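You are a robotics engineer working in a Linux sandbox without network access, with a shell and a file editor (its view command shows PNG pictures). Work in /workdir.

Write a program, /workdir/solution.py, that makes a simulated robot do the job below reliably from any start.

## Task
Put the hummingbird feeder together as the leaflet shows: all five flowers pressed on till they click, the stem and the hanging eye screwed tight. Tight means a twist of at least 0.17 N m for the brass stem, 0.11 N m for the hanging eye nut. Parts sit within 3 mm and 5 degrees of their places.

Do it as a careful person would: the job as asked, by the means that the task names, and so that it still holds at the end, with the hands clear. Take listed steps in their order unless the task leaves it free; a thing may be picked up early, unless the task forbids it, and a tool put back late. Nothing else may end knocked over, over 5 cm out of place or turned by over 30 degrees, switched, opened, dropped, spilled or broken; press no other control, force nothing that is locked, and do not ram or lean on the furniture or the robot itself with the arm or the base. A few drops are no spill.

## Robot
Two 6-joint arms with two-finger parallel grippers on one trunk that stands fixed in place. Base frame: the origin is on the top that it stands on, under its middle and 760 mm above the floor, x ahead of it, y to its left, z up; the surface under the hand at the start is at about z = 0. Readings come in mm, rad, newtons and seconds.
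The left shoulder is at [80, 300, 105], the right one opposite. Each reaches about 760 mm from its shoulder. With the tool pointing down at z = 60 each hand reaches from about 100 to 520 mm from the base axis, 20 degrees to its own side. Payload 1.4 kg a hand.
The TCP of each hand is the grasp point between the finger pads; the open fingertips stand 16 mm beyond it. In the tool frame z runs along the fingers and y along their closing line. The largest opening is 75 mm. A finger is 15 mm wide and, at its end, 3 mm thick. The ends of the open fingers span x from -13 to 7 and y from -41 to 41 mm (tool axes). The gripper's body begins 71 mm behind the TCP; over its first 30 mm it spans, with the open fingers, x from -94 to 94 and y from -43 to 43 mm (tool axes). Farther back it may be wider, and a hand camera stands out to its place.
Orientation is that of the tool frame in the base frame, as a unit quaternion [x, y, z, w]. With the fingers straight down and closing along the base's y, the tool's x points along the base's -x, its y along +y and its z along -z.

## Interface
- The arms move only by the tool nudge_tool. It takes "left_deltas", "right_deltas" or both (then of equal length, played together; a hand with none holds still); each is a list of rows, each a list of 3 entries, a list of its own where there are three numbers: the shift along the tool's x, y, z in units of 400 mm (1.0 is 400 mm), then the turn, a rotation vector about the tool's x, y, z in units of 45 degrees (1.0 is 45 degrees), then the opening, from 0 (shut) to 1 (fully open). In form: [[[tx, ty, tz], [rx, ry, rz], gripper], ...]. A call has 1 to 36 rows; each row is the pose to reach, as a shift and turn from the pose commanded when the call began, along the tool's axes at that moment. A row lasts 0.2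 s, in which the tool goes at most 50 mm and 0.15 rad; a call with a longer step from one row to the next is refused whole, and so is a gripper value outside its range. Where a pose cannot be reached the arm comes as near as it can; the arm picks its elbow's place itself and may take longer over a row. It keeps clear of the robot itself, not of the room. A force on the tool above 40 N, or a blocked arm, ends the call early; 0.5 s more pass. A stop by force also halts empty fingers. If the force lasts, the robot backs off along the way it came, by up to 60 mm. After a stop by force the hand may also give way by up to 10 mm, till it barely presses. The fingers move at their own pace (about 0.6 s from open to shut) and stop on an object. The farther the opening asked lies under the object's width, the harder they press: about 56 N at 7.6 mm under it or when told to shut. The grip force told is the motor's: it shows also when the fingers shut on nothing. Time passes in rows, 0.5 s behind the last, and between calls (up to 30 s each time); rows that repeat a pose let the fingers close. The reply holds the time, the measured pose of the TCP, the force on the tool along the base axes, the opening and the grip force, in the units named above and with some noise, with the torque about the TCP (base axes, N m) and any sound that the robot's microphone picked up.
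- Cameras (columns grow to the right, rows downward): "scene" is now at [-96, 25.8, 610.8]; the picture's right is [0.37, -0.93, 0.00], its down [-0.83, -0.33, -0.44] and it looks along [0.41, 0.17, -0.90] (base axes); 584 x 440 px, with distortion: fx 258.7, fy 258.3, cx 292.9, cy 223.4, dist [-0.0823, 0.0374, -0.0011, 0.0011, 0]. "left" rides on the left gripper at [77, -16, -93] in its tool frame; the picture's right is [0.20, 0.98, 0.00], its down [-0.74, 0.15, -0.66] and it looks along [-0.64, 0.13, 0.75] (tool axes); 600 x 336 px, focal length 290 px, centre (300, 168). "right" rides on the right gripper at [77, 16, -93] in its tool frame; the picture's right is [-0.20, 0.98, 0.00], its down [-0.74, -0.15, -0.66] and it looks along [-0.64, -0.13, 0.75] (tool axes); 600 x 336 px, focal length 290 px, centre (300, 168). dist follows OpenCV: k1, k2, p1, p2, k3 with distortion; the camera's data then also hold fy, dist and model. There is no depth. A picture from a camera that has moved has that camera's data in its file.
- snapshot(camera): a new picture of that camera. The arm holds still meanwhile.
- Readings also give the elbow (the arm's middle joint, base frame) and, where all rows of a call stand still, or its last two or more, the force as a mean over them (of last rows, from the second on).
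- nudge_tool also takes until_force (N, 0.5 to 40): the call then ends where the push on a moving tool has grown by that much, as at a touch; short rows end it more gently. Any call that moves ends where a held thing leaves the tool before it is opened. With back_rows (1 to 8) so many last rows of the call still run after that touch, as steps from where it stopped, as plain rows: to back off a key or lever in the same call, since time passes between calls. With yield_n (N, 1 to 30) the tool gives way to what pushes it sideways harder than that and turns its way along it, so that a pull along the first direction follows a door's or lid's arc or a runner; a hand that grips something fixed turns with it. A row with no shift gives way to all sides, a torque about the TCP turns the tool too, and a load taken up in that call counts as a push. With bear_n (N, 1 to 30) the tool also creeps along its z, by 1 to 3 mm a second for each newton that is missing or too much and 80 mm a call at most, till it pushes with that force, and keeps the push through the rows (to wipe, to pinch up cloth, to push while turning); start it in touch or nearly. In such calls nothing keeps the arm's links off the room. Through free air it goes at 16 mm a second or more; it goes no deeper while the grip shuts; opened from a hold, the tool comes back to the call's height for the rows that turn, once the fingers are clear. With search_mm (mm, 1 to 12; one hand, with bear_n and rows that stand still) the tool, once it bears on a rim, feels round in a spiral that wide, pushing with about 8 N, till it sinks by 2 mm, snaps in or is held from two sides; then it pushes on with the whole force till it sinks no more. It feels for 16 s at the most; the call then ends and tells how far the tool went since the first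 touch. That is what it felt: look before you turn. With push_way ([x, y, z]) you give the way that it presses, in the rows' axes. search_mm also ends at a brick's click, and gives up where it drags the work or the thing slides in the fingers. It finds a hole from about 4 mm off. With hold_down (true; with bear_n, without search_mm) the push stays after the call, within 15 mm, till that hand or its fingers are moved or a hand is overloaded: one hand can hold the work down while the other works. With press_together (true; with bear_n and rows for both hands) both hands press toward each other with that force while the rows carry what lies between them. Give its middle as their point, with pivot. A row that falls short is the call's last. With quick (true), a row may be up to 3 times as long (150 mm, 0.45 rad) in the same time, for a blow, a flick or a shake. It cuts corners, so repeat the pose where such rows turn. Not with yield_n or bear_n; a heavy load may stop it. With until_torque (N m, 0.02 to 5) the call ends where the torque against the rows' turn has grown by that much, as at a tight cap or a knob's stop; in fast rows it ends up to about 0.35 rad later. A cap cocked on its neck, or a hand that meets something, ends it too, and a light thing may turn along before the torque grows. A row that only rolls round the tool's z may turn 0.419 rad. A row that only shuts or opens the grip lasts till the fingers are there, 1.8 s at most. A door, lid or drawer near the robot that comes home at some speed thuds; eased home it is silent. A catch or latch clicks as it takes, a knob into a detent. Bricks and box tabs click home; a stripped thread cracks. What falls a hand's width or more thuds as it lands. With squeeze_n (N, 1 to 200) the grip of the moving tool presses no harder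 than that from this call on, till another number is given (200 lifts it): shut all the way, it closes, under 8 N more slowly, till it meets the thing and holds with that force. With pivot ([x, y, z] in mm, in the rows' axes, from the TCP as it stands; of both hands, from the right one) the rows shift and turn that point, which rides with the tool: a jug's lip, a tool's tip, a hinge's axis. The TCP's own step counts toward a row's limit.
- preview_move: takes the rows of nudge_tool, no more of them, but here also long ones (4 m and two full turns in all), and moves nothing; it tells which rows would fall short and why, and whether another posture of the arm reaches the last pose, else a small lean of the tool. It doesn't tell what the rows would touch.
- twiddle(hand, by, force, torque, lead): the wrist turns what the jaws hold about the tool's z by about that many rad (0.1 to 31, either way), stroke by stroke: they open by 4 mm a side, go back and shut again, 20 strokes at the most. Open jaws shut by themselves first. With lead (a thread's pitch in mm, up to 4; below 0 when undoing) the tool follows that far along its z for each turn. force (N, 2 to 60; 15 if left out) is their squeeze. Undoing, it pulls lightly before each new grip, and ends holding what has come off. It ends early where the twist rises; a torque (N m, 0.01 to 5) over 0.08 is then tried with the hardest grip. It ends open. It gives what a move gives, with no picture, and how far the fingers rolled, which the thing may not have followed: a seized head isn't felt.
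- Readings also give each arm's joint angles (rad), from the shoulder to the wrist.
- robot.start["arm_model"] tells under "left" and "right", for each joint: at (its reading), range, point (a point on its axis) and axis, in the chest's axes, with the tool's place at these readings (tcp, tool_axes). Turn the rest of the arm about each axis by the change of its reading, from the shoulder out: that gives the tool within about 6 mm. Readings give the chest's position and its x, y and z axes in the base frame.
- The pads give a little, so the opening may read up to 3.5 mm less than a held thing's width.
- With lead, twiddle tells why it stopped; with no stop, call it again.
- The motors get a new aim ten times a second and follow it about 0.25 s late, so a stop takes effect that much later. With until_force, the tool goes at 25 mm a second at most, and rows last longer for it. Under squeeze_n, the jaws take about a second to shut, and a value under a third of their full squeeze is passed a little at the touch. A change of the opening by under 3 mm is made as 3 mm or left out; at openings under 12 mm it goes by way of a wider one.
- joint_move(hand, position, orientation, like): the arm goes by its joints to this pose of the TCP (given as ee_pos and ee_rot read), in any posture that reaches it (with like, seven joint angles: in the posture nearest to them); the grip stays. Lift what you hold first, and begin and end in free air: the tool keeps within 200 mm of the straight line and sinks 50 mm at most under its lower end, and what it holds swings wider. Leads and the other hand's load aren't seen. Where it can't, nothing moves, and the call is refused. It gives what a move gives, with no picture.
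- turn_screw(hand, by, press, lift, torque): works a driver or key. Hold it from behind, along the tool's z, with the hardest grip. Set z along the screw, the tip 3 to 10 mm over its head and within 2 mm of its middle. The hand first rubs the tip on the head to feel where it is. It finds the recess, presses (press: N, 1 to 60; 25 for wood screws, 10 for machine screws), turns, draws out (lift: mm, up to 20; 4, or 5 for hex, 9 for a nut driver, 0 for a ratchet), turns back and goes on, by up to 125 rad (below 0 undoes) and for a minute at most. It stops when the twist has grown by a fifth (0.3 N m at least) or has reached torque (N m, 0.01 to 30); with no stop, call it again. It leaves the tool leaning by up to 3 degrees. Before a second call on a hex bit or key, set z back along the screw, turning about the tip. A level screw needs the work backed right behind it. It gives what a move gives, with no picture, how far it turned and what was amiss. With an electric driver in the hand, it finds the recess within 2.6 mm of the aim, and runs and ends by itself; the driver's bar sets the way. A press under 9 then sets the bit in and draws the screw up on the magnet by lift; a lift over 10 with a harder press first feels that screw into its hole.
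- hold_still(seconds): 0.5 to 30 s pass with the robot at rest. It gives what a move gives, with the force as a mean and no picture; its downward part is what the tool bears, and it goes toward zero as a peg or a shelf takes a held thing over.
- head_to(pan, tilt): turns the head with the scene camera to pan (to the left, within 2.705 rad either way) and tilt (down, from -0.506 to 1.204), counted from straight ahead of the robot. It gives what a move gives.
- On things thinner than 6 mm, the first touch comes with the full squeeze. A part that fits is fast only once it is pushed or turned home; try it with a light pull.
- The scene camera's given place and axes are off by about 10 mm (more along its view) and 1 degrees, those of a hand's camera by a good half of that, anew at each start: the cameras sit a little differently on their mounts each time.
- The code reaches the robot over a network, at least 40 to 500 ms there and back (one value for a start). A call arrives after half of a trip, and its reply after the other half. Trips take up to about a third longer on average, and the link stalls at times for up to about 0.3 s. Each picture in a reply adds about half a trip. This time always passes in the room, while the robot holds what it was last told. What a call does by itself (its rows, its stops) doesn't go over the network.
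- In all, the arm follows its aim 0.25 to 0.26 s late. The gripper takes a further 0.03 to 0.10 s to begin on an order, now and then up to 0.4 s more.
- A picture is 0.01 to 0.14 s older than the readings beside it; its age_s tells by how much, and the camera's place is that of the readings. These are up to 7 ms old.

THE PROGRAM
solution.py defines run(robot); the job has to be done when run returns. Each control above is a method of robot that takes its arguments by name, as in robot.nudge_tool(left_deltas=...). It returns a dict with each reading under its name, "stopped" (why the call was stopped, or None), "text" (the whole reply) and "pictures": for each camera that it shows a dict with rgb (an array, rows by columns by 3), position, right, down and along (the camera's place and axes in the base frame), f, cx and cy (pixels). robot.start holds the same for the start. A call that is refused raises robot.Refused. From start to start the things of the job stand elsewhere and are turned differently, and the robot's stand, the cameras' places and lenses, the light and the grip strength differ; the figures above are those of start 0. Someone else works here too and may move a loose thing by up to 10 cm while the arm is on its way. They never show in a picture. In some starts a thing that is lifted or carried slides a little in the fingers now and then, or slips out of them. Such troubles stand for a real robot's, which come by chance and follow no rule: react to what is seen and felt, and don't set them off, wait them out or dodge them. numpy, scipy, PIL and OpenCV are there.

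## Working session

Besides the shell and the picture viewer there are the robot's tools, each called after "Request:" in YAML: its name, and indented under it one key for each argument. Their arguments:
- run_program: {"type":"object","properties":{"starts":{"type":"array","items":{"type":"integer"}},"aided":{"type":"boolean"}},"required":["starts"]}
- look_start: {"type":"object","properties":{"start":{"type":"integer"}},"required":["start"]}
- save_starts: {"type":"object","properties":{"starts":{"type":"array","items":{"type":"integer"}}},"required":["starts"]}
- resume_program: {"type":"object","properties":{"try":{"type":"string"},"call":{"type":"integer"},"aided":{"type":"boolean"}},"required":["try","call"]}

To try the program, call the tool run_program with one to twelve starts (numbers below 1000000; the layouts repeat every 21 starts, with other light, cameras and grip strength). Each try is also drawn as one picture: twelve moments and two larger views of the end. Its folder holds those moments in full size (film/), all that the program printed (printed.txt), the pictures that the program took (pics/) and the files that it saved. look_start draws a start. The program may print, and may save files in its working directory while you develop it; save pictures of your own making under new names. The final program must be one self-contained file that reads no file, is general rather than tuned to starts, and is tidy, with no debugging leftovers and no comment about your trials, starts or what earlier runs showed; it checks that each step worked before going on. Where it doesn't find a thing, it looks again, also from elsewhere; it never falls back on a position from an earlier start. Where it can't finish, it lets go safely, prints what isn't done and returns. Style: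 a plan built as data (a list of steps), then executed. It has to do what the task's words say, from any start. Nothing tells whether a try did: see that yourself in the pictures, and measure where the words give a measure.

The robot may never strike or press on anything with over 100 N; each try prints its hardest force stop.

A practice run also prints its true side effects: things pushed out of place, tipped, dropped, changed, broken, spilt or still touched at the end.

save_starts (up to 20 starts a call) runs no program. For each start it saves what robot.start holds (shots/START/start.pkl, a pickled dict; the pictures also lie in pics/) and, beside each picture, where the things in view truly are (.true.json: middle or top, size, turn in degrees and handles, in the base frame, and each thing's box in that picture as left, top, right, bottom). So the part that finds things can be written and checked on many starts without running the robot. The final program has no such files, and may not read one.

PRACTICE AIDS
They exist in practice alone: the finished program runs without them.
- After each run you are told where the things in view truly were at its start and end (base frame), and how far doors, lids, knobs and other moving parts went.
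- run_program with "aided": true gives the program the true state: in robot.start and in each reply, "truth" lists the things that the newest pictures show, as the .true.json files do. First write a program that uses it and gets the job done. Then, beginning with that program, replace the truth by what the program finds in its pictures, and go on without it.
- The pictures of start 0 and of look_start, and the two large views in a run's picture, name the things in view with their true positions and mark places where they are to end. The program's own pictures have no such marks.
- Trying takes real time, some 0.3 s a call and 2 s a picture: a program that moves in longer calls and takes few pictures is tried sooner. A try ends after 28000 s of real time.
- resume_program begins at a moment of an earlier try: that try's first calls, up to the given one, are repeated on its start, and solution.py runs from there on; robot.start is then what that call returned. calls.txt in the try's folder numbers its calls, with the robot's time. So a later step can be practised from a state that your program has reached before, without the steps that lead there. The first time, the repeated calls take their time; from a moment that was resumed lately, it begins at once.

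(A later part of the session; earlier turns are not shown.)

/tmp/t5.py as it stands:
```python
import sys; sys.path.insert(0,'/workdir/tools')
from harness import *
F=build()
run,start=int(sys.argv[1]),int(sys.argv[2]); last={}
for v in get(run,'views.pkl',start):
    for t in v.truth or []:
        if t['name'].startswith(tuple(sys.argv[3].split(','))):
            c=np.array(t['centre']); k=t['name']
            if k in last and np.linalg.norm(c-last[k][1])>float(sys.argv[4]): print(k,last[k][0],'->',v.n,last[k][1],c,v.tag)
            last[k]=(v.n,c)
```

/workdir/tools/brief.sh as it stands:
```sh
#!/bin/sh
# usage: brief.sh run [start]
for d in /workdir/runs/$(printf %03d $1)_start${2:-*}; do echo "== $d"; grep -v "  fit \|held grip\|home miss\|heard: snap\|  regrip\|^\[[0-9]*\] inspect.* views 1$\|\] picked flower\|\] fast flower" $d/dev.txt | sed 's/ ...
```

Request:
run_program:
  starts: [30,45,25,47,27,33,34,36,39,41]
  aided: true

```text
start 30: the program ran to its end; ended at 1046 s after 449 calls; force stops 0; side effects: none; picture: runs/046_start30/film.png
truly, at the start (base frame, mm): feeder basin middle [263.0, -142.0, 35.0], turned 5.0 degrees; feeder cover middle [284.0, 421.0, 15.0], turned -89.0 degrees; ant moat cup middle [350.0, 237.0, 18.0], turned -90.0 degrees; yellow flower port middle [218.0, 262.0, 13.0], turned 0.0 degrees; yellow flower port middle [218.0, 201.0, 13.0], turned 0.0 degrees; yellow flower port middle [218.0, 140.0, 13.0], turned 0.0 degrees; yellow flower port middle [278.0, 262.0, 13.0], turned 0.0 degrees; yellow flower port middle [278.0, 201.0, 13.0], turned 0.0 degrees; brass stem middle [337.0, 170.0, 15.0], turned -20.0 degrees; hanging eye nut middle [280.0, 140.0, 24.0], turned 0.0 degrees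; cream jug middle [450.0, -420.0, 73.0], turned -160.0 degrees; cup of rice middle [290.0, -330.0, 26.0], turned 0.0 degrees; hummingbird feeder leaflet middle [552.0, 211.0, 133.0], turned -82.0 degrees; tray of feeder parts middle [290.0, 202.0, 8.0], turned -90.0 degrees; juice glass middle [542.0, -120.0, 54.0], turned -90.0 degrees; nut bowl middle [260.0, -480.0, 21.0], turned 0.0 degrees
truly, at the end (base frame, mm): feeder cover middle [180.0, -19.0, 43.0], turned -160.0 degrees; ant moat cup middle [180.0, -20.0, 132.0], turned -155.0 degrees; yellow flower port middle [138.0, 9.0, 49.0], turned -16.0 degrees; yellow flower port middle [231.0, -18.0, 49.0], turned -2.0 degrees; yellow flower port middle [195.0, 30.0, 49.0], turned -5.0 degrees; yellow flower port middle [198.0, -67.0, 49.0], turned -70.0 degrees; yellow flower port middle [140.0, -50.0, 49.0], turned -16.0 degrees; brass stem middle [181.0, -20.0, 107.0], turned 64.0 degrees; hanging eye nut middle [181.0, -20.0, 166.0], turned -91.0 degrees; tray of feeder parts middle [291.0, 201.0, 8.0], turned -90.0 degrees; hummingbird feeder leaflet middle [552.0, 211.0, 133.0], turned -82.0 degrees; glass water bottle middle [335.0, 615.0, 153.0], turned 20.0 degrees; wire bail middle [335.0, 615.0, 299.0], turned to 0.0 degrees (shut 0.0, open 115.0); bottle stopper middle [335.0, 615.0, 305.0], turned 20.0 degrees; glass globe vase middle [505.0, 575.0, 122.0], turned 0.0 degrees
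truly, parts that move: wire bail turns from 0 (shut) to 115 (open) degrees: 0 at the start, 0 to 0 on the way, 0 at the end
The feeder is put together.
real 2387 s cpu 64 rss 220 MB

start 45: the program ran to its end; ended at 1211 s after 511 calls; force stops 0; side effects: none; picture: runs/046_start45/film.png
truly, at the start (base frame, mm): feeder basin middle [332.0, -73.0, 35.0], turned 172.0 degrees; feeder cover middle [325.0, 421.0, 15.0], turned -96.0 degrees; ant moat cup middle [392.0, 227.0, 18.0], turned 158.0 degrees; yellow flower port middle [275.0, 288.0, 13.0], turned -42.0 degrees; yellow flower port middle [268.0, 201.0, 13.0], turned 0.0 degrees; yellow flower port middle [268.0, 140.0, 13.0], turned 0.0 degrees; yellow flower port middle [328.0, 262.0, 13.0], turned 0.0 degrees; yellow flower port middle [328.0, 201.0, 13.0], turned 0.0 degrees; brass stem middle [400.0, 142.0, 53.0], turned 0.0 degrees; hanging eye nut middle [330.0, 140.0, 24.0], turned 0.0 degrees; cup of rice middle [340.0, -330.0, 26.0], turned 0.0 degrees; tray of feeder parts middle [340.0, 202.0, 8.0], turned -90.0 degrees; cream jug middle [500.0, -420.0, 73.0], turned -160.0 degrees; hummingbird feeder leaflet middle [567.0, 210.0, 133.0], turned -89.0 degrees; walnut middle [334.0, -480.0, 23.0], turned 90.0 degrees; nut bowl middle [310.0, -480.0, 21.0], turned 0.0 degrees
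truly, at the end (base frame, mm): feeder basin middle [186.0, -19.0, 35.0], turned 150.0 degrees; feeder cover middle [186.0, -18.0, 43.0], turned -161.0 degrees; ant moat cup middle [186.0, -20.0, 132.0], turned 103.0 degrees; yellow flower port middle [202.0, -67.0, 49.0], turned -126.0 degrees; yellow flower port middle [237.0, -18.0, 49.0], turned -65.0 degrees; yellow flower port middle [145.0, -49.0, 49.0], turned -18.0 degrees; yellow flower port middle [201.0, 30.0, 49.0], turned -68.0 degrees; yellow flower port middle [144.0, 11.0, 49.0], turned -77.0 degrees; brass stem middle [186.0, -19.0, 107.0], turned -6.0 degrees; hanging eye nut middle [186.0, -19.0, 166.0], turned -89.0 degrees; tray of feeder parts middle [348.0, 208.0, 8.0], turned -88.0 degrees; hummingbird feeder leaflet middle [567.0, 210.0, 133.0], turned -89.0 degrees; glass water bottle middle [385.0, 615.0, 153.0], turned 20.0 degrees; wire bail middle [385.0, 615.0, 299.0], turned to 0.0 degrees (shut 0.0, open 115.0); bottle stopper middle [385.0, 615.0, 305.0], turned 20.0 degrees; glass globe vase middle [555.0, 575.0, 122.0], turned 0.0 degrees
truly, parts that move: wire bail turns from 0 (shut) to 115 (open) degrees: 0 at the start, 0 to 0 on the way, 0 at the end; measure button slides from 0 (shut) to 3 (open) mm: -0 at the start, -0 to -0 on the way, -0 at the end
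279 do>set_on>fetch>pick
Trouble: the cup is not where it was
333 do>set_on>fetch>stand_up>pick
Trouble: the cup is not where it was
The feeder is put together.
real 2621 s cpu 89 rss 293 MB

start 25: the program ran to its end; ended at 958 s after 427 calls; force stops 0; side effects: none; picture: runs/046_start25/film.png
truly, at the start (base frame, mm): feeder basin middle [320.0, -123.0, 35.0], turned 50.0 degrees; feeder cover middle [297.0, 447.0, 15.0], turned 106.0 degrees; ant moat cup middle [398.0, 269.0, 18.0], turned -68.0 degrees; yellow flower port middle [268.0, 262.0, 13.0], turned 0.0 degrees; yellow flower port middle [268.0, 201.0, 13.0], turned 0.0 degrees; yellow flower port middle [268.0, 140.0, 13.0], turned 0.0 degrees; yellow flower port middle [328.0, 262.0, 13.0], turned 0.0 degrees; yellow flower port middle [393.0, 204.0, 13.0], turned -66.0 degrees; brass stem middle [400.0, 142.0, 53.0], turned 0.0 degrees; hanging eye nut middle [330.0, 140.0, 24.0], turned 0.0 degrees; cup of rice middle [340.0, -330.0, 26.0], turned 0.0 degrees; tray of feeder parts middle [340.0, 202.0, 8.0], turned -90.0 degrees; cream jug middle [500.0, -420.0, 73.0], turned -160.0 degrees; walnut middle [334.0, -480.0, 23.0], turned 90.0 degrees; nut bowl middle [310.0, -480.0, 21.0], turned 0.0 degrees; hummingbird feeder leaflet middle [618.0, 208.0, 133.0], turned -84.0 degrees
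truly, at the end (base frame, mm): feeder basin middle [177.0, -14.0, 35.0], turned 39.0 degrees; feeder cover middle [177.0, -14.0, 43.0], turned -13.0 degrees; ant moat cup middle [176.0, -14.0, 132.0], turned -147.0 degrees; yellow flower port middle [139.0, -47.0, 49.0], turned -75.0 degrees; yellow flower port middle [197.0, -61.0, 49.0], turned -68.0 degrees; yellow flower port middle [228.0, -10.0, 49.0], turned 0.0 degrees; yellow flower port middle [189.0, 36.0, 49.0], turned -63.0 degrees; yellow flower port middle [134.0, 12.0, 49.0], turned -135.0 degrees; brass stem middle [177.0, -14.0, 107.0], turned -7.0 degrees; hanging eye nut middle [177.0, -15.0, 166.0], turned -63.0 degrees; tray of feeder parts middle [340.0, 202.0, 8.0], turned -90.0 degrees; glass water bottle middle [385.0, 615.0, 153.0], turned 20.0 degrees; wire bail middle [385.0, 615.0, 299.0], turned to 0.0 degrees (shut 0.0, open 115.0); bottle stopper middle [385.0, 615.0, 305.0], turned 20.0 degrees; hummingbird feeder leaflet middle [618.0, 208.0, 133.0], turned -84.0 degrees; glass globe vase middle [555.0, 575.0, 122.0], turned 0.0 degrees
truly, parts that move: wire bail turns from 0 (shut) to 115 (open) degrees: 0 at the start, 0 to 0 on the way, 0 at the end
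The feeder is put together.
real 2319 s cpu 55 rss 222 MB

start 47: the program ran to its end; ended at 1247 s after 531 calls; force stops 0; side effects: none; picture: runs/046_start47/film.png
truly, at the start (base frame, mm): feeder basin middle [315.0, -95.0, 35.0], turned 164.0 degrees; feeder cover middle [324.0, 429.0, 15.0], turned -88.0 degrees; ant moat cup middle [400.0, 237.0, 18.0], turned -90.0 degrees; yellow flower port middle [268.0, 262.0, 13.0], turned 0.0 degrees; yellow flower port middle [268.0, 201.0, 13.0], turned 0.0 degrees; yellow flower port middle [268.0, 140.0, 13.0], turned 0.0 degrees; yellow flower port middle [328.0, 262.0, 13.0], turned 0.0 degrees; yellow flower port middle [328.0, 201.0, 13.0], turned 0.0 degrees; brass stem middle [400.0, 142.0, 53.0], turned 0.0 degrees; hanging eye nut middle [330.0, 140.0, 24.0], turned 0.0 degrees; cup of rice middle [340.0, -330.0, 26.0], turned 0.0 degrees; tray of feeder parts middle [340.0, 202.0, 8.0], turned -90.0 degrees; cream jug middle [500.0, -420.0, 73.0], turned -160.0 degrees; walnut middle [334.0, -480.0, 23.0], turned 90.0 degrees; nut bowl middle [310.0, -480.0, 21.0], turned 0.0 degrees; hummingbird feeder leaflet middle [613.0, 199.0, 133.0], turned -88.0 degrees
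truly, at the end (base frame, mm): feeder cover middle [195.0, -6.0, 43.0], turned -157.0 degrees; ant moat cup middle [195.0, -6.0, 132.0], turned -153.0 degrees; yellow flower port middle [207.0, 43.0, 49.0], turned -67.0 degrees; yellow flower port middle [157.0, -40.0, 49.0], turned -78.0 degrees; yellow flower port middle [215.0, -53.0, 49.0], turned -9.0 degrees; yellow flower port middle [246.0, -2.0, 49.0], turned -64.0 degrees; yellow flower port middle [152.0, 20.0, 49.0], turned -77.0 degrees; brass stem middle [195.0, -7.0, 107.0], turned -14.0 degrees; hanging eye nut middle [195.0, -7.0, 166.0], turned -76.0 degrees; tray of feeder parts middle [340.0, 202.0, 8.0], turned -90.0 degrees; glass water bottle middle [385.0, 615.0, 153.0], turned 20.0 degrees; wire bail middle [385.0, 615.0, 299.0], turned to 0.0 degrees (shut 0.0, open 115.0); bottle stopper middle [385.0, 615.0, 305.0], turned 20.0 degrees; hummingbird feeder leaflet middle [613.0, 199.0, 133.0], turned -88.0 degrees; glass globe vase middle [555.0, 575.0, 122.0], turned 0.0 degrees
truly, parts that move: wire bail turns from 0 (shut) to 115 (open) degrees: 0 at the start, 0 to 0 on the way, 0 at the end; measure button slides from 0 (shut) to 3 (open) mm: -0 at the start, -0 to -0 on the way, -0 at the end
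56 do>set_on>align_cover>travel
Trouble: stopped in row 4 (left hand): the held thing left the tool; the commanded pose is now the measured one
237 do>set_on>fetch>pick>close_on
Trouble: the fingers did not get the flower
The feeder is put together.
real 2772 s cpu 87 rss 283 MB

start 27: the program ran to its end; ended at 978 s after 408 calls; force stops 0; side effects: none; picture: runs/046_start27/film.png
truly, at the start (base frame, mm): feeder basin middle [331.0, -137.0, 35.0], turned -45.0 degrees; feeder cover middle [317.0, 421.0, 15.0], turned 95.0 degrees; ant moat cup middle [400.0, 237.0, 18.0], turned -90.0 degrees; yellow flower port middle [268.0, 262.0, 13.0], turned 0.0 degrees; yellow flower port middle [268.0, 201.0, 13.0], turned 0.0 degrees; yellow flower port middle [328.0, 262.0, 13.0], turned 0.0 degrees; yellow flower port middle [344.0, 211.0, 13.0], turned 78.0 degrees; brass stem middle [400.0, 142.0, 53.0], turned 0.0 degrees; hanging eye nut middle [330.0, 140.0, 24.0], turned 0.0 degrees; cup of rice middle [340.0, -330.0, 26.0], turned 0.0 degrees; tray of feeder parts middle [340.0, 202.0, 8.0], turned -90.0 degrees; cream jug middle [500.0, -420.0, 73.0], turned -160.0 degrees; hummingbird feeder leaflet middle [583.0, 208.0, 133.0], turned -87.0 degrees; walnut middle [334.0, -480.0, 23.0], turned 90.0 degrees; nut bowl middle [310.0, -480.0, 21.0], turned 0.0 degrees; walnut middle [298.0, -501.0, 23.0], turned -30.0 degrees
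truly, at the end (base frame, mm): feeder basin middle [191.0, -20.0, 35.0], turned -58.0 degrees; feeder cover middle [192.0, -21.0, 43.0], turned -22.0 degrees; ant moat cup middle [191.0, -20.0, 132.0], turned -151.0 degrees; yellow flower port middle [149.0, -48.0, 49.0], turned -80.0 degrees; yellow flower port middle [204.0, -70.0, 49.0], turned -75.0 degrees; yellow flower port middle [211.0, 27.0, 49.0], turned 109.0 degrees; yellow flower port middle [153.0, 12.0, 49.0], turned -81.0 degrees; yellow flower port middle [243.0, -24.0, 49.0], turned 52.0 degrees; brass stem middle [191.0, -20.0, 107.0], turned -10.0 degrees; hanging eye nut middle [191.0, -21.0, 166.0], turned -71.0 degrees; tray of feeder parts middle [340.0, 202.0, 8.0], turned -90.0 degrees; hummingbird feeder leaflet middle [583.0, 208.0, 133.0], turned -87.0 degrees; glass water bottle middle [385.0, 615.0, 153.0], turned 20.0 degrees; wire bail middle [385.0, 615.0, 299.0], turned to 0.0 degrees (shut 0.0, open 115.0); bottle stopper middle [385.0, 615.0, 305.0], turned 20.0 degrees; glass globe vase middle [555.0, 575.0, 122.0], turned 0.0 degrees
truly, parts that move: wire bail turns from 0 (shut) to 115 (open) degrees: 0 at the start, 0 to 0 on the way, 0 at the end; measure button slides from 0 (shut) to 3 (open) mm: -0 at the start, -0 to -0 on the way, -0 at the end
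The feeder is put together.
real 2269 s cpu 52 rss 221 MB

start 33: the program ran to its end; ended at 1088 s after 462 calls; force stops 0; side effects: none; picture: runs/046_start33/film.png
truly, at the start (base frame, mm): feeder basin middle [308.0, -121.0, 35.0], turned -72.0 degrees; feeder cover middle [309.0, 429.0, 15.0], turned -101.0 degrees; ant moat cup middle [400.0, 237.0, 18.0], turned -90.0 degrees; yellow flower port middle [268.0, 262.0, 13.0], turned 0.0 degrees; yellow flower port middle [268.0, 201.0, 13.0], turned 0.0 degrees; yellow flower port middle [268.0, 140.0, 13.0], turned 0.0 degrees; yellow flower port middle [328.0, 262.0, 13.0], turned 0.0 degrees; yellow flower port middle [328.0, 201.0, 13.0], turned 0.0 degrees; brass stem middle [400.0, 142.0, 53.0], turned 0.0 degrees; hanging eye nut middle [330.0, 140.0, 24.0], turned 0.0 degrees; cup of rice middle [340.0, -330.0, 26.0], turned 0.0 degrees; tray of feeder parts middle [340.0, 202.0, 8.0], turned -90.0 degrees; cream jug middle [500.0, -420.0, 73.0], turned -160.0 degrees; hummingbird feeder leaflet middle [596.0, 213.0, 133.0], turned -86.0 degrees; walnut middle [334.0, -480.0, 23.0], turned 90.0 degrees; nut bowl middle [310.0, -480.0, 21.0], turned 0.0 degrees
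truly, at the end (base frame, mm): feeder cover middle [172.0, -24.0, 43.0], turned 128.0 degrees; ant moat cup middle [171.0, -24.0, 132.0], turned -157.0 degrees; yellow flower port middle [223.0, -22.0, 49.0], turned -65.0 degrees; yellow flower port middle [132.0, -56.0, 49.0], turned -79.0 degrees; yellow flower port middle [186.0, 25.0, 49.0], turned -7.0 degrees; yellow flower port middle [190.0, -72.0, 49.0], turned -72.0 degrees; yellow flower port middle [130.0, 4.0, 49.0], turned -78.0 degrees; brass stem middle [172.0, -24.0, 107.0], turned -7.0 degrees; hanging eye nut middle [172.0, -25.0, 166.0], turned -93.0 degrees; tray of feeder parts middle [340.0, 203.0, 8.0], turned -90.0 degrees; hummingbird feeder leaflet middle [596.0, 213.0, 133.0], turned -86.0 degrees; glass water bottle middle [385.0, 615.0, 153.0], turned 20.0 degrees; wire bail middle [385.0, 615.0, 299.0], turned to 0.0 degrees (shut 0.0, open 115.0); bottle stopper middle [385.0, 615.0, 305.0], turned 20.0 degrees; glass globe vase middle [555.0, 575.0, 122.0], turned 0.0 degrees
truly, parts that move: wire bail turns from 0 (shut) to 115 (open) degrees: 0 at the start, 0 to 0 on the way, 0 at the end; measure button slides from 0 (shut) to 3 (open) mm: -0 at the start, -0 to -0 on the way, -0 at the end
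35 do>stand_basin>fetch>pick
Trouble: the basin is not where it was
The feeder is put together.
real 2386 s cpu 70 rss 257 MB

start 34: the program ran to its end; ended at 797 s after 322 calls; force stops 0; side effects: none; picture: runs/046_start34/film.png
truly, at the start (base frame, mm): feeder basin middle [302.0, -139.0, 35.0], turned -60.0 degrees; feeder cover middle [309.0, 410.0, 15.0], turned -3.0 degrees; ant moat cup middle [406.0, 212.0, 18.0], turned -63.0 degrees; yellow flower port middle [268.0, 262.0, 13.0], turned 0.0 degrees; yellow flower port middle [268.0, 201.0, 13.0], turned 0.0 degrees; yellow flower port middle [268.0, 140.0, 13.0], turned 0.0 degrees; yellow flower port middle [321.0, 249.0, 13.0], turned -135.0 degrees; yellow flower port middle [375.0, 277.0, 13.0], turned 175.0 degrees; brass stem middle [400.0, 142.0, 53.0], turned 0.0 degrees; hanging eye nut middle [330.0, 140.0, 24.0], turned 0.0 degrees; cup of rice middle [340.0, -330.0, 26.0], turned 0.0 degrees; tray of feeder parts middle [340.0, 202.0, 8.0], turned -90.0 degrees; cream jug middle [500.0, -420.0, 73.0], turned -160.0 degrees; walnut middle [298.0, -459.0, 23.0], turned -150.0 degrees; walnut middle [334.0, -480.0, 23.0], turned 90.0 degrees; hummingbird feeder leaflet middle [604.0, 199.0, 133.0], turned -92.0 degrees
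truly, at the end (base frame, mm): feeder basin middle [184.0, -17.0, 35.0], turned -68.0 degrees; feeder cover middle [184.0, -17.0, 43.0], turned -83.0 degrees; ant moat cup middle [395.0, 214.0, 18.0], turned -67.0 degrees; yellow flower port middle [194.0, 33.0, 49.0], turned -65.0 degrees; yellow flower port middle [205.0, -63.0, 49.0], turned -69.0 degrees; yellow flower port middle [235.0, -11.0, 49.0], turned -3.0 degrees; yellow flower port middle [146.0, -51.0, 49.0], turned 164.0 degrees; yellow flower port middle [140.0, 8.0, 49.0], turned 104.0 degrees; brass stem middle [422.0, 199.0, 16.0], turned -33.0 degrees; hanging eye nut middle [330.0, 140.0, 24.0], turned 0.0 degrees; tray of feeder parts middle [340.0, 201.0, 8.0], turned -90.0 degrees; glass water bottle middle [385.0, 615.0, 153.0], turned 20.0 degrees; hummingbird feeder leaflet middle [604.0, 199.0, 133.0], turned -92.0 degrees; wire bail middle [385.0, 615.0, 299.0], turned to 0.0 degrees (shut 0.0, open 115.0); bottle stopper middle [385.0, 615.0, 305.0], turned 20.0 degrees; glass globe vase middle [555.0, 575.0, 122.0], turned 0.0 degrees
truly, parts that move: wire bail turns from 0 (shut) to 115 (open) degrees: 0 at the start, 0 to 0 on the way, 0 at the end; citrus press lever turns from -6 (shut) to 100 (open) degrees: 100 at the start, 100 to 100 on the way, 100 at the end; measure button slides from 0 (shut) to 3 (open) mm: -0 at the start, -0 to -0 on the way, -0 at the end
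207 do>set_on>travel
Trouble: stopped in row 5 (left hand): the held thing left the tool; the commanded pose is now the measured one
244 do>set_on>fetch>stand_up
Trouble: the stem lies where the hand cannot take it
281 do>set_on>fetch>stand_up
Trouble: the stem lies where the hand cannot take it
318 do>set_on>fetch>stand_up
Trouble: the stem lies where the hand cannot take it
Not done: screw the brass stem tight; slide the ant moat cup onto the stem; screw the hanging eye tight
real 1373 s cpu 85 rss 287 MB

start 36: the program ran to its end; ended at 699 s after 319 calls; force stops 0; side effects: none; picture: runs/046_start36/film.png
truly, at the start (base frame, mm): feeder cover middle [316.0, 440.0, 15.0], turned 171.0 degrees; ant moat cup middle [400.0, 237.0, 18.0], turned -90.0 degrees; yellow flower port middle [397.0, 118.0, 13.0], turned 121.0 degrees; brass stem middle [407.0, 189.0, 16.0], turned 20.0 degrees; cup of rice middle [340.0, -330.0, 26.0], turned 0.0 degrees; tray of feeder parts middle [340.0, 202.0, 8.0], turned -90.0 degrees; cream jug middle [500.0, -420.0, 73.0], turned -160.0 degrees; walnut middle [298.0, -459.0, 23.0], turned -150.0 degrees; walnut middle [334.0, -480.0, 23.0], turned 90.0 degrees; nut bowl middle [310.0, -480.0, 21.0], turned 0.0 degrees; hummingbird feeder leaflet middle [618.0, 204.0, 133.0], turned -84.0 degrees; juice glass middle [592.0, -120.0, 54.0], turned -90.0 degrees; citrus press middle [593.0, -120.0, 111.0], turned -90.0 degrees; glass water bottle middle [385.0, 615.0, 153.0], turned 20.0 degrees; glass globe vase middle [555.0, 575.0, 122.0], turned 0.0 degrees; nutcracker middle [385.0, -650.0, 39.0], turned -90.0 degrees
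truly, at the end (base frame, mm): feeder basin middle [182.0, -18.0, 35.0], turned 4.0 degrees; feeder cover middle [182.0, -18.0, 43.0], turned 58.0 degrees; yellow flower port middle [201.0, -65.0, 49.0], turned -69.0 degrees; yellow flower port middle [143.0, -51.0, 49.0], turned 43.0 degrees; yellow flower port middle [233.0, -14.0, 49.0], turned -2.0 degrees; yellow flower port middle [194.0, 32.0, 49.0], turned -63.0 degrees; yellow flower port middle [139.0, 9.0, 49.0], turned 104.0 degrees; glass water bottle middle [385.0, 615.0, 153.0], turned 20.0 degrees; hummingbird feeder leaflet middle [618.0, 204.0, 133.0], turned -84.0 degrees; glass globe vase middle [555.0, 575.0, 122.0], turned 0.0 degrees
204 do>set_on>fetch>stand_up
Trouble: the stem lies where the hand cannot take it
241 do>set_on>fetch>stand_up
Trouble: the stem lies where the hand cannot take it
278 do>set_on>fetch>stand_up
Trouble: the stem lies where the hand cannot take it
315 do>set_on>fetch>stand_up
Trouble: the stem lies where the hand cannot take it
Not done: screw the brass stem tight; slide the ant moat cup onto the stem; screw the hanging eye tight
real 1240 s cpu 87 rss 286 MB

start 39: the program ran to its end; ended at 1246 s after 531 calls; force stops 0; side effects: none; picture: runs/046_start39/film.png
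truly, at the start (base frame, mm): feeder basin middle [273.0, -94.0, 35.0], turned 3.0 degrees; feeder cover middle [313.0, 428.0, 15.0], turned -90.0 degrees; ant moat cup middle [408.0, 214.0, 18.0], turned -52.0 degrees; yellow flower port middle [265.0, 252.0, 13.0], turned 4.0 degrees; yellow flower port middle [269.0, 191.0, 13.0], turned 4.0 degrees; yellow flower port middle [273.0, 131.0, 13.0], turned 4.0 degrees; yellow flower port middle [325.0, 256.0, 13.0], turned 4.0 degrees; yellow flower port middle [329.0, 195.0, 13.0], turned 4.0 degrees; brass stem middle [405.0, 141.0, 53.0], turned 4.0 degrees; hanging eye nut middle [336.0, 135.0, 24.0], turned 4.0 degrees; cup of rice middle [340.0, -330.0, 26.0], turned 0.0 degrees; tray of feeder parts middle [341.0, 197.0, 8.0], turned -86.0 degrees; cream jug middle [500.0, -420.0, 73.0], turned -160.0 degrees; walnut middle [334.0, -480.0, 23.0], turned 90.0 degrees; hummingbird feeder leaflet middle [599.0, 189.0, 133.0], turned -87.0 degrees; nut bowl middle [310.0, -480.0, 21.0], turned 0.0 degrees
truly, at the end (base frame, mm): feeder basin middle [187.0, -14.0, 35.0], turned -4.0 degrees; feeder cover middle [187.0, -13.0, 43.0], turned -157.0 degrees; ant moat cup middle [188.0, -14.0, 132.0], turned -111.0 degrees; yellow flower port middle [207.0, -60.0, 49.0], turned -66.0 degrees; yellow flower port middle [149.0, -47.0, 49.0], turned -15.0 degrees; yellow flower port middle [198.0, 37.0, 49.0], turned -3.0 degrees; yellow flower port middle [238.0, -8.0, 49.0], turned -60.0 degrees; yellow flower port middle [143.0, 13.0, 49.0], turned -74.0 degrees; brass stem middle [187.0, -14.0, 107.0], turned -1.0 degrees; hanging eye nut middle [187.0, -14.0, 166.0], turned -83.0 degrees; tray of feeder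 parts middle [342.0, 197.0, 8.0], turned -86.0 degrees; glass water bottle middle [385.0, 615.0, 153.0], turned 20.0 degrees; hummingbird feeder leaflet middle [599.0, 189.0, 133.0], turned -87.0 degrees; wire bail middle [385.0, 615.0, 299.0], turned to 0.0 degrees (shut 0.0, open 115.0); bottle stopper middle [385.0, 615.0, 305.0], turned 20.0 degrees; glass globe vase middle [555.0, 575.0, 122.0], turned 0.0 degrees
truly, parts that move: wire bail turns from 0 (shut) to 115 (open) degrees: 0 at the start, 0 to 0 on the way, 0 at the end
125 do>set_on>fetch>pick
Trouble: the flower is not where it was
347 do>set_on>travel
Trouble: stopped in row 7 (left hand): the held thing left the tool; the commanded pose is now the measured one
The feeder is put together.
real 2698 s cpu 100 rss 302 MB

start 41: the program ran to its end; ended at 1153 s after 419 calls; force stops 0; side effects: none; picture: runs/046_start41/film.png
truly, at the start (base frame, mm): feeder basin middle [264.0, -117.0, 35.0], turned -160.0 degrees; feeder cover middle [253.0, 433.0, 15.0], turned -20.0 degrees; ant moat cup middle [350.0, 237.0, 18.0], turned -90.0 degrees; yellow flower port middle [218.0, 262.0, 13.0], turned 0.0 degrees; yellow flower port middle [218.0, 201.0, 13.0], turned 0.0 degrees; yellow flower port middle [278.0, 262.0, 13.0], turned 0.0 degrees; yellow flower port middle [278.0, 201.0, 13.0], turned 0.0 degrees; brass stem middle [350.0, 142.0, 53.0], turned 0.0 degrees; hanging eye nut middle [280.0, 140.0, 24.0], turned 0.0 degrees; cream jug middle [450.0, -420.0, 73.0], turned -160.0 degrees; cup of rice middle [290.0, -330.0, 26.0], turned 0.0 degrees; hummingbird feeder leaflet middle [537.0, 202.0, 133.0], turned -91.0 degrees; tray of feeder parts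 middle [290.0, 202.0, 8.0], turned -90.0 degrees; juice glass middle [542.0, -120.0, 54.0], turned -90.0 degrees; nut bowl middle [260.0, -480.0, 21.0], turned 0.0 degrees; citrus press middle [543.0, -120.0, 111.0], turned -90.0 degrees
truly, at the end (base frame, mm): feeder basin middle [173.0, -18.0, 35.0], turned -174.0 degrees; feeder cover middle [173.0, -18.0, 43.0], turned -91.0 degrees; ant moat cup middle [172.0, -19.0, 132.0], turned -154.0 degrees; yellow flower port middle [190.0, 30.0, 49.0], turned -7.0 degrees; yellow flower port middle [131.0, -47.0, 49.0], turned -20.0 degrees; yellow flower port middle [224.0, -19.0, 49.0], turned 174.0 degrees; yellow flower port middle [132.0, 13.0, 49.0], turned -78.0 degrees; yellow flower port middle [188.0, -67.0, 49.0], turned -73.0 degrees; brass stem middle [173.0, -18.0, 107.0], turned -10.0 degrees; hanging eye nut middle [173.0, -18.0, 166.0], turned -33.0 degrees; tray of feeder parts middle [290.0, 201.0, 8.0], turned -90.0 degrees; hummingbird feeder leaflet middle [537.0, 202.0, 133.0], turned -91.0 degrees; glass water bottle middle [335.0, 615.0, 153.0], turned 20.0 degrees; wire bail middle [335.0, 615.0, 299.0], turned to 0.0 degrees (shut 0.0, open 115.0); bottle stopper middle [335.0, 615.0, 305.0], turned 20.0 degrees; glass globe vase middle [505.0, 575.0, 122.0], turned 0.0 degrees
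truly, parts that move: wire bail turns from 0 (shut) to 115 (open) degrees: 0 at the start, 0 to 0 on the way, 0 at the end
The feeder is put together.
real 2732 s cpu 60 rss 221 MB
```

```bash
cd /workdir; for s in 34 36; do W=220 tools/brief.sh 46 $s | sed -n '/flower 5/,$p' | head -9; done; W=200 tools/brief.sh 46 45 | sed -n '/brass stem tight/,/ant moat/p'; python3 /tmp/t5.py 46 45 ant,tray 2;  W=200 tools/brief.sh 46 47 | grep -A4 TROUBLE; W=200 tools/brief.sh 46 39 | grep -A4 TROUBLE
```

```text
[199] DONE press flower 5 on till it clicks t 485.5 real 916 
[206] picked stem az 0 tilt 12 w 20.6 grip [-0.5 -0.  11. ]
[207]    text stopped in row 5 (left hand): the held thing left the tool; the commanded pose is now the measured one
[207] TROUBLE stopped in row 5 (left hand): the held thing left the tool; the commanded pose is now the measured one in do>set_on>travel | stopped in row 5 (left hand): the held thing left the tool; the commanded pose is
[213] find_feeder 2 [188.54 -18.53  -0.06]
[244] survey nut[334, 142, 4]l0; cup[398, 217, 4]l0; stem[399, 161, 17]l92 real 1080
[244] upending None
[244] TROUBLE the stem lies where the hand cannot take it in do>set_on>fetch>stand_up | taken
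[250] find_feeder 2 [188.73 -18.68  -0.14]
[204] DONE press flower 5 on till it clicks t 439.2 real 836 
[204] upending None
[204] TROUBLE the stem lies where the hand cannot take it in do>set_on>fetch>stand_up | taken
[210] find_feeder 2 [188.75 -16.49  -0.01]
[241] survey cup[406, 238, 4]l0; nut[336, 141, 4]l0; stem[366, 176, 17]l92 real 961
[241] upending None
[241] TROUBLE the stem lies where the hand cannot take it in do>set_on>fetch>stand_up | taken
[247] find_feeder 2 [188.29 -17.34   0.14]
[278] survey stem[366, 176, 17]l92; cup[405, 238, 4]l0; nut[335, 141, 4]l0 real 1089
[277] DONE screw the brass stem tight t 648.5 real 1473 stem[186, -18, 107]t0y1 basin[186, -18, 35]t0y150
[279] TROUBLE the cup is not where it was in do>set_on>fetch>pick | taken
[285] find_feeder 2 [186.69 -17.91   0.85]
[289] inspect s+f+f+f?f+f+s+f+f+f+f+f+ views 2
[318] survey cup[406, 191, 32]l180; nut[343, 146, 4]l0 real 1591
[318] upending (99, array([ 0.56, -0.12, -0.82]))
[325] picked cup az 6 tilt 35 w 45.5 grip [-1.9 -0.   9.4]
[329] put_down cup [334.32 204.35  26.75] lean 90 tilt 45
[331] upending (15, array([-0.01, -0.51, -0.86]))
[333] TROUBLE the cup is not where it was in do>set_on>fetch>stand_up>pick | taken
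[339] find_feeder 2 [186.86 -17.2    1.44]
[343] inspect s+f+f+f?f+f+s+f+f+f+f+f+ views 2
[372] survey cup[338, 180, 4]l0; nut[342, 145, 4]l0 real 1778
[380] picked cup az 84 tilt 18 w 43.8 grip [-1.9  0.   8. ]
[390] seated cup  from rest [-1.07  1.54  0.77] F [2.4, -5.0, 5.6]
[397] inspect c+f+f?f?f+f?c+f+f+f+f+f+ views 2
[397] DONE slide the ant moat cup onto the stem t 923.7 real 1901 cup[187, -19, 132]t0y112 basin[186, -18, 35]t0y150
ant moat cup 176 -> 183 [392. 227.  18.] [406. 188.  18.] do>set_on>align
tray of feeder parts 176 -> 183 [340. 202.   8.] [348. 209.   8.] do>set_on>align
ant moat cup 320 -> 326 [405. 188.  18.] [405. 190.  46.] do>set_on>fetch>stand_up
ant moat cup 326 -> 333 [405. 190.  46.] [338. 177.  18.] do>set_on>fetch>stand_up>pick>look_at
ant moat cup 375 -> 383 [338. 177.  18.] [184. -19. 173.] do>set_on>align
ant moat cup 383 -> 385 [184. -19. 173.] [187. -18. 176.] do>set_on>align
ant moat cup 385 -> 390 [187. -18. 176.] [186. -18. 132.] do>set_on>lower>astray
ant moat cup 413 -> 505 [187. -18. 132.] [186. -20. 132.] do>inspect>look_at_feeder>look_at
[56] TROUBLE stopped in row 4 (left hand): the held thing left the tool; the commanded pose is now the measured one in do>set_on>align_cover>travel | stopped in row 4 (left hand): the held thing left 
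[87] survey flower[261, 136, 4]l0; flower[322, 258, 4]l0; flower[261, 257, 4]l0; flower[322, 197, 4]l0; cup[394, 231, 4]l0; stem[394, 137, 4]l0; flower[261, 197, 4]l0; basin[188, -18, 0]l0; nut[325, 1
[94] picked basin az -4 tilt 25 w 23.1 grip [-0.9  0.   8.9]
[97] put_down basin [190. -25.   0.] lean 0 tilt 23
[101] DONE stand the basin within reach t 250.7 real 312 basin[195, -13, 35]t0y159 basin[195, -13, 35]t0y159
--
[237] TROUBLE the fingers did not get the flower in do>set_on>fetch>pick>close_on | 
[243] find_feeder 2 [188.76 -17.46   1.4 ]
[274] survey cup[395, 232, 4]l0; flower[334, 266, 4]l0; flower[261, 197, 4]l0; stem[395, 135, 4]l0; nut[324, 135, 4]l0 real 1110
[291] seated flower  from rest [-0.88  0.65  0.21] F [1.0, -1.9, 6.6]
[300] DONE press flower 4 on till it clicks t 652.3 real 1233 
[125] TROUBLE the flower is not where it was in do>set_on>fetch>pick | taken
[131] find_feeder 2 [190.84 -16.    -0.86]
[162] survey flower[276, 129, 4]l0; flower[267, 261, 4]l0; cup[412, 214, 4]l0; flower[272, 191, 4]l0; stem[410, 141, 4]l0; nut[340, 134, 4]l0 real 619
[176] seated flower  from rest [-0.57  1.17  0.87] F [1.7, -1.6, 7.3]
[184] DONE press flower 3 on till it clicks t 417.0 real 729 
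--
[347] TROUBLE stopped in row 7 (left hand): the held thing left the tool; the commanded pose is now the measured one in do>set_on>travel | stopped in row 7 (left hand): the held thing left the tool; t
[353] find_feeder 2 [190.06 -15.95  -0.21]
[361] inspect c+f?f+f?f?f+c+f+f+f+f?f+c+f-f+f+f+f+c+f+f+f+f?f+ views 4
[390] survey nut[404, 166, 19]l108 real 1871
[390] upending None
```

```bash
cd /workdir; ls; wc -l src/*; cat /tmp/stub.py; cat harness.py
```

```text
old
pics
runs
shots
solution.py
src
start0
tools
view
  121 src/a_base.py
  246 src/b_arm.py
  163 src/c_vision.py
  119 src/d_calib.py
  162 src/e_shapes.py
  202 src/f_find.py
  233 src/g_motion.py
  171 src/h_watch.py
  379 src/i_job.py
 1796 total
import sys; sys.path.insert(0,'/workdir/tools')
from devrun import runcat: harness.py: No such file or directory
```

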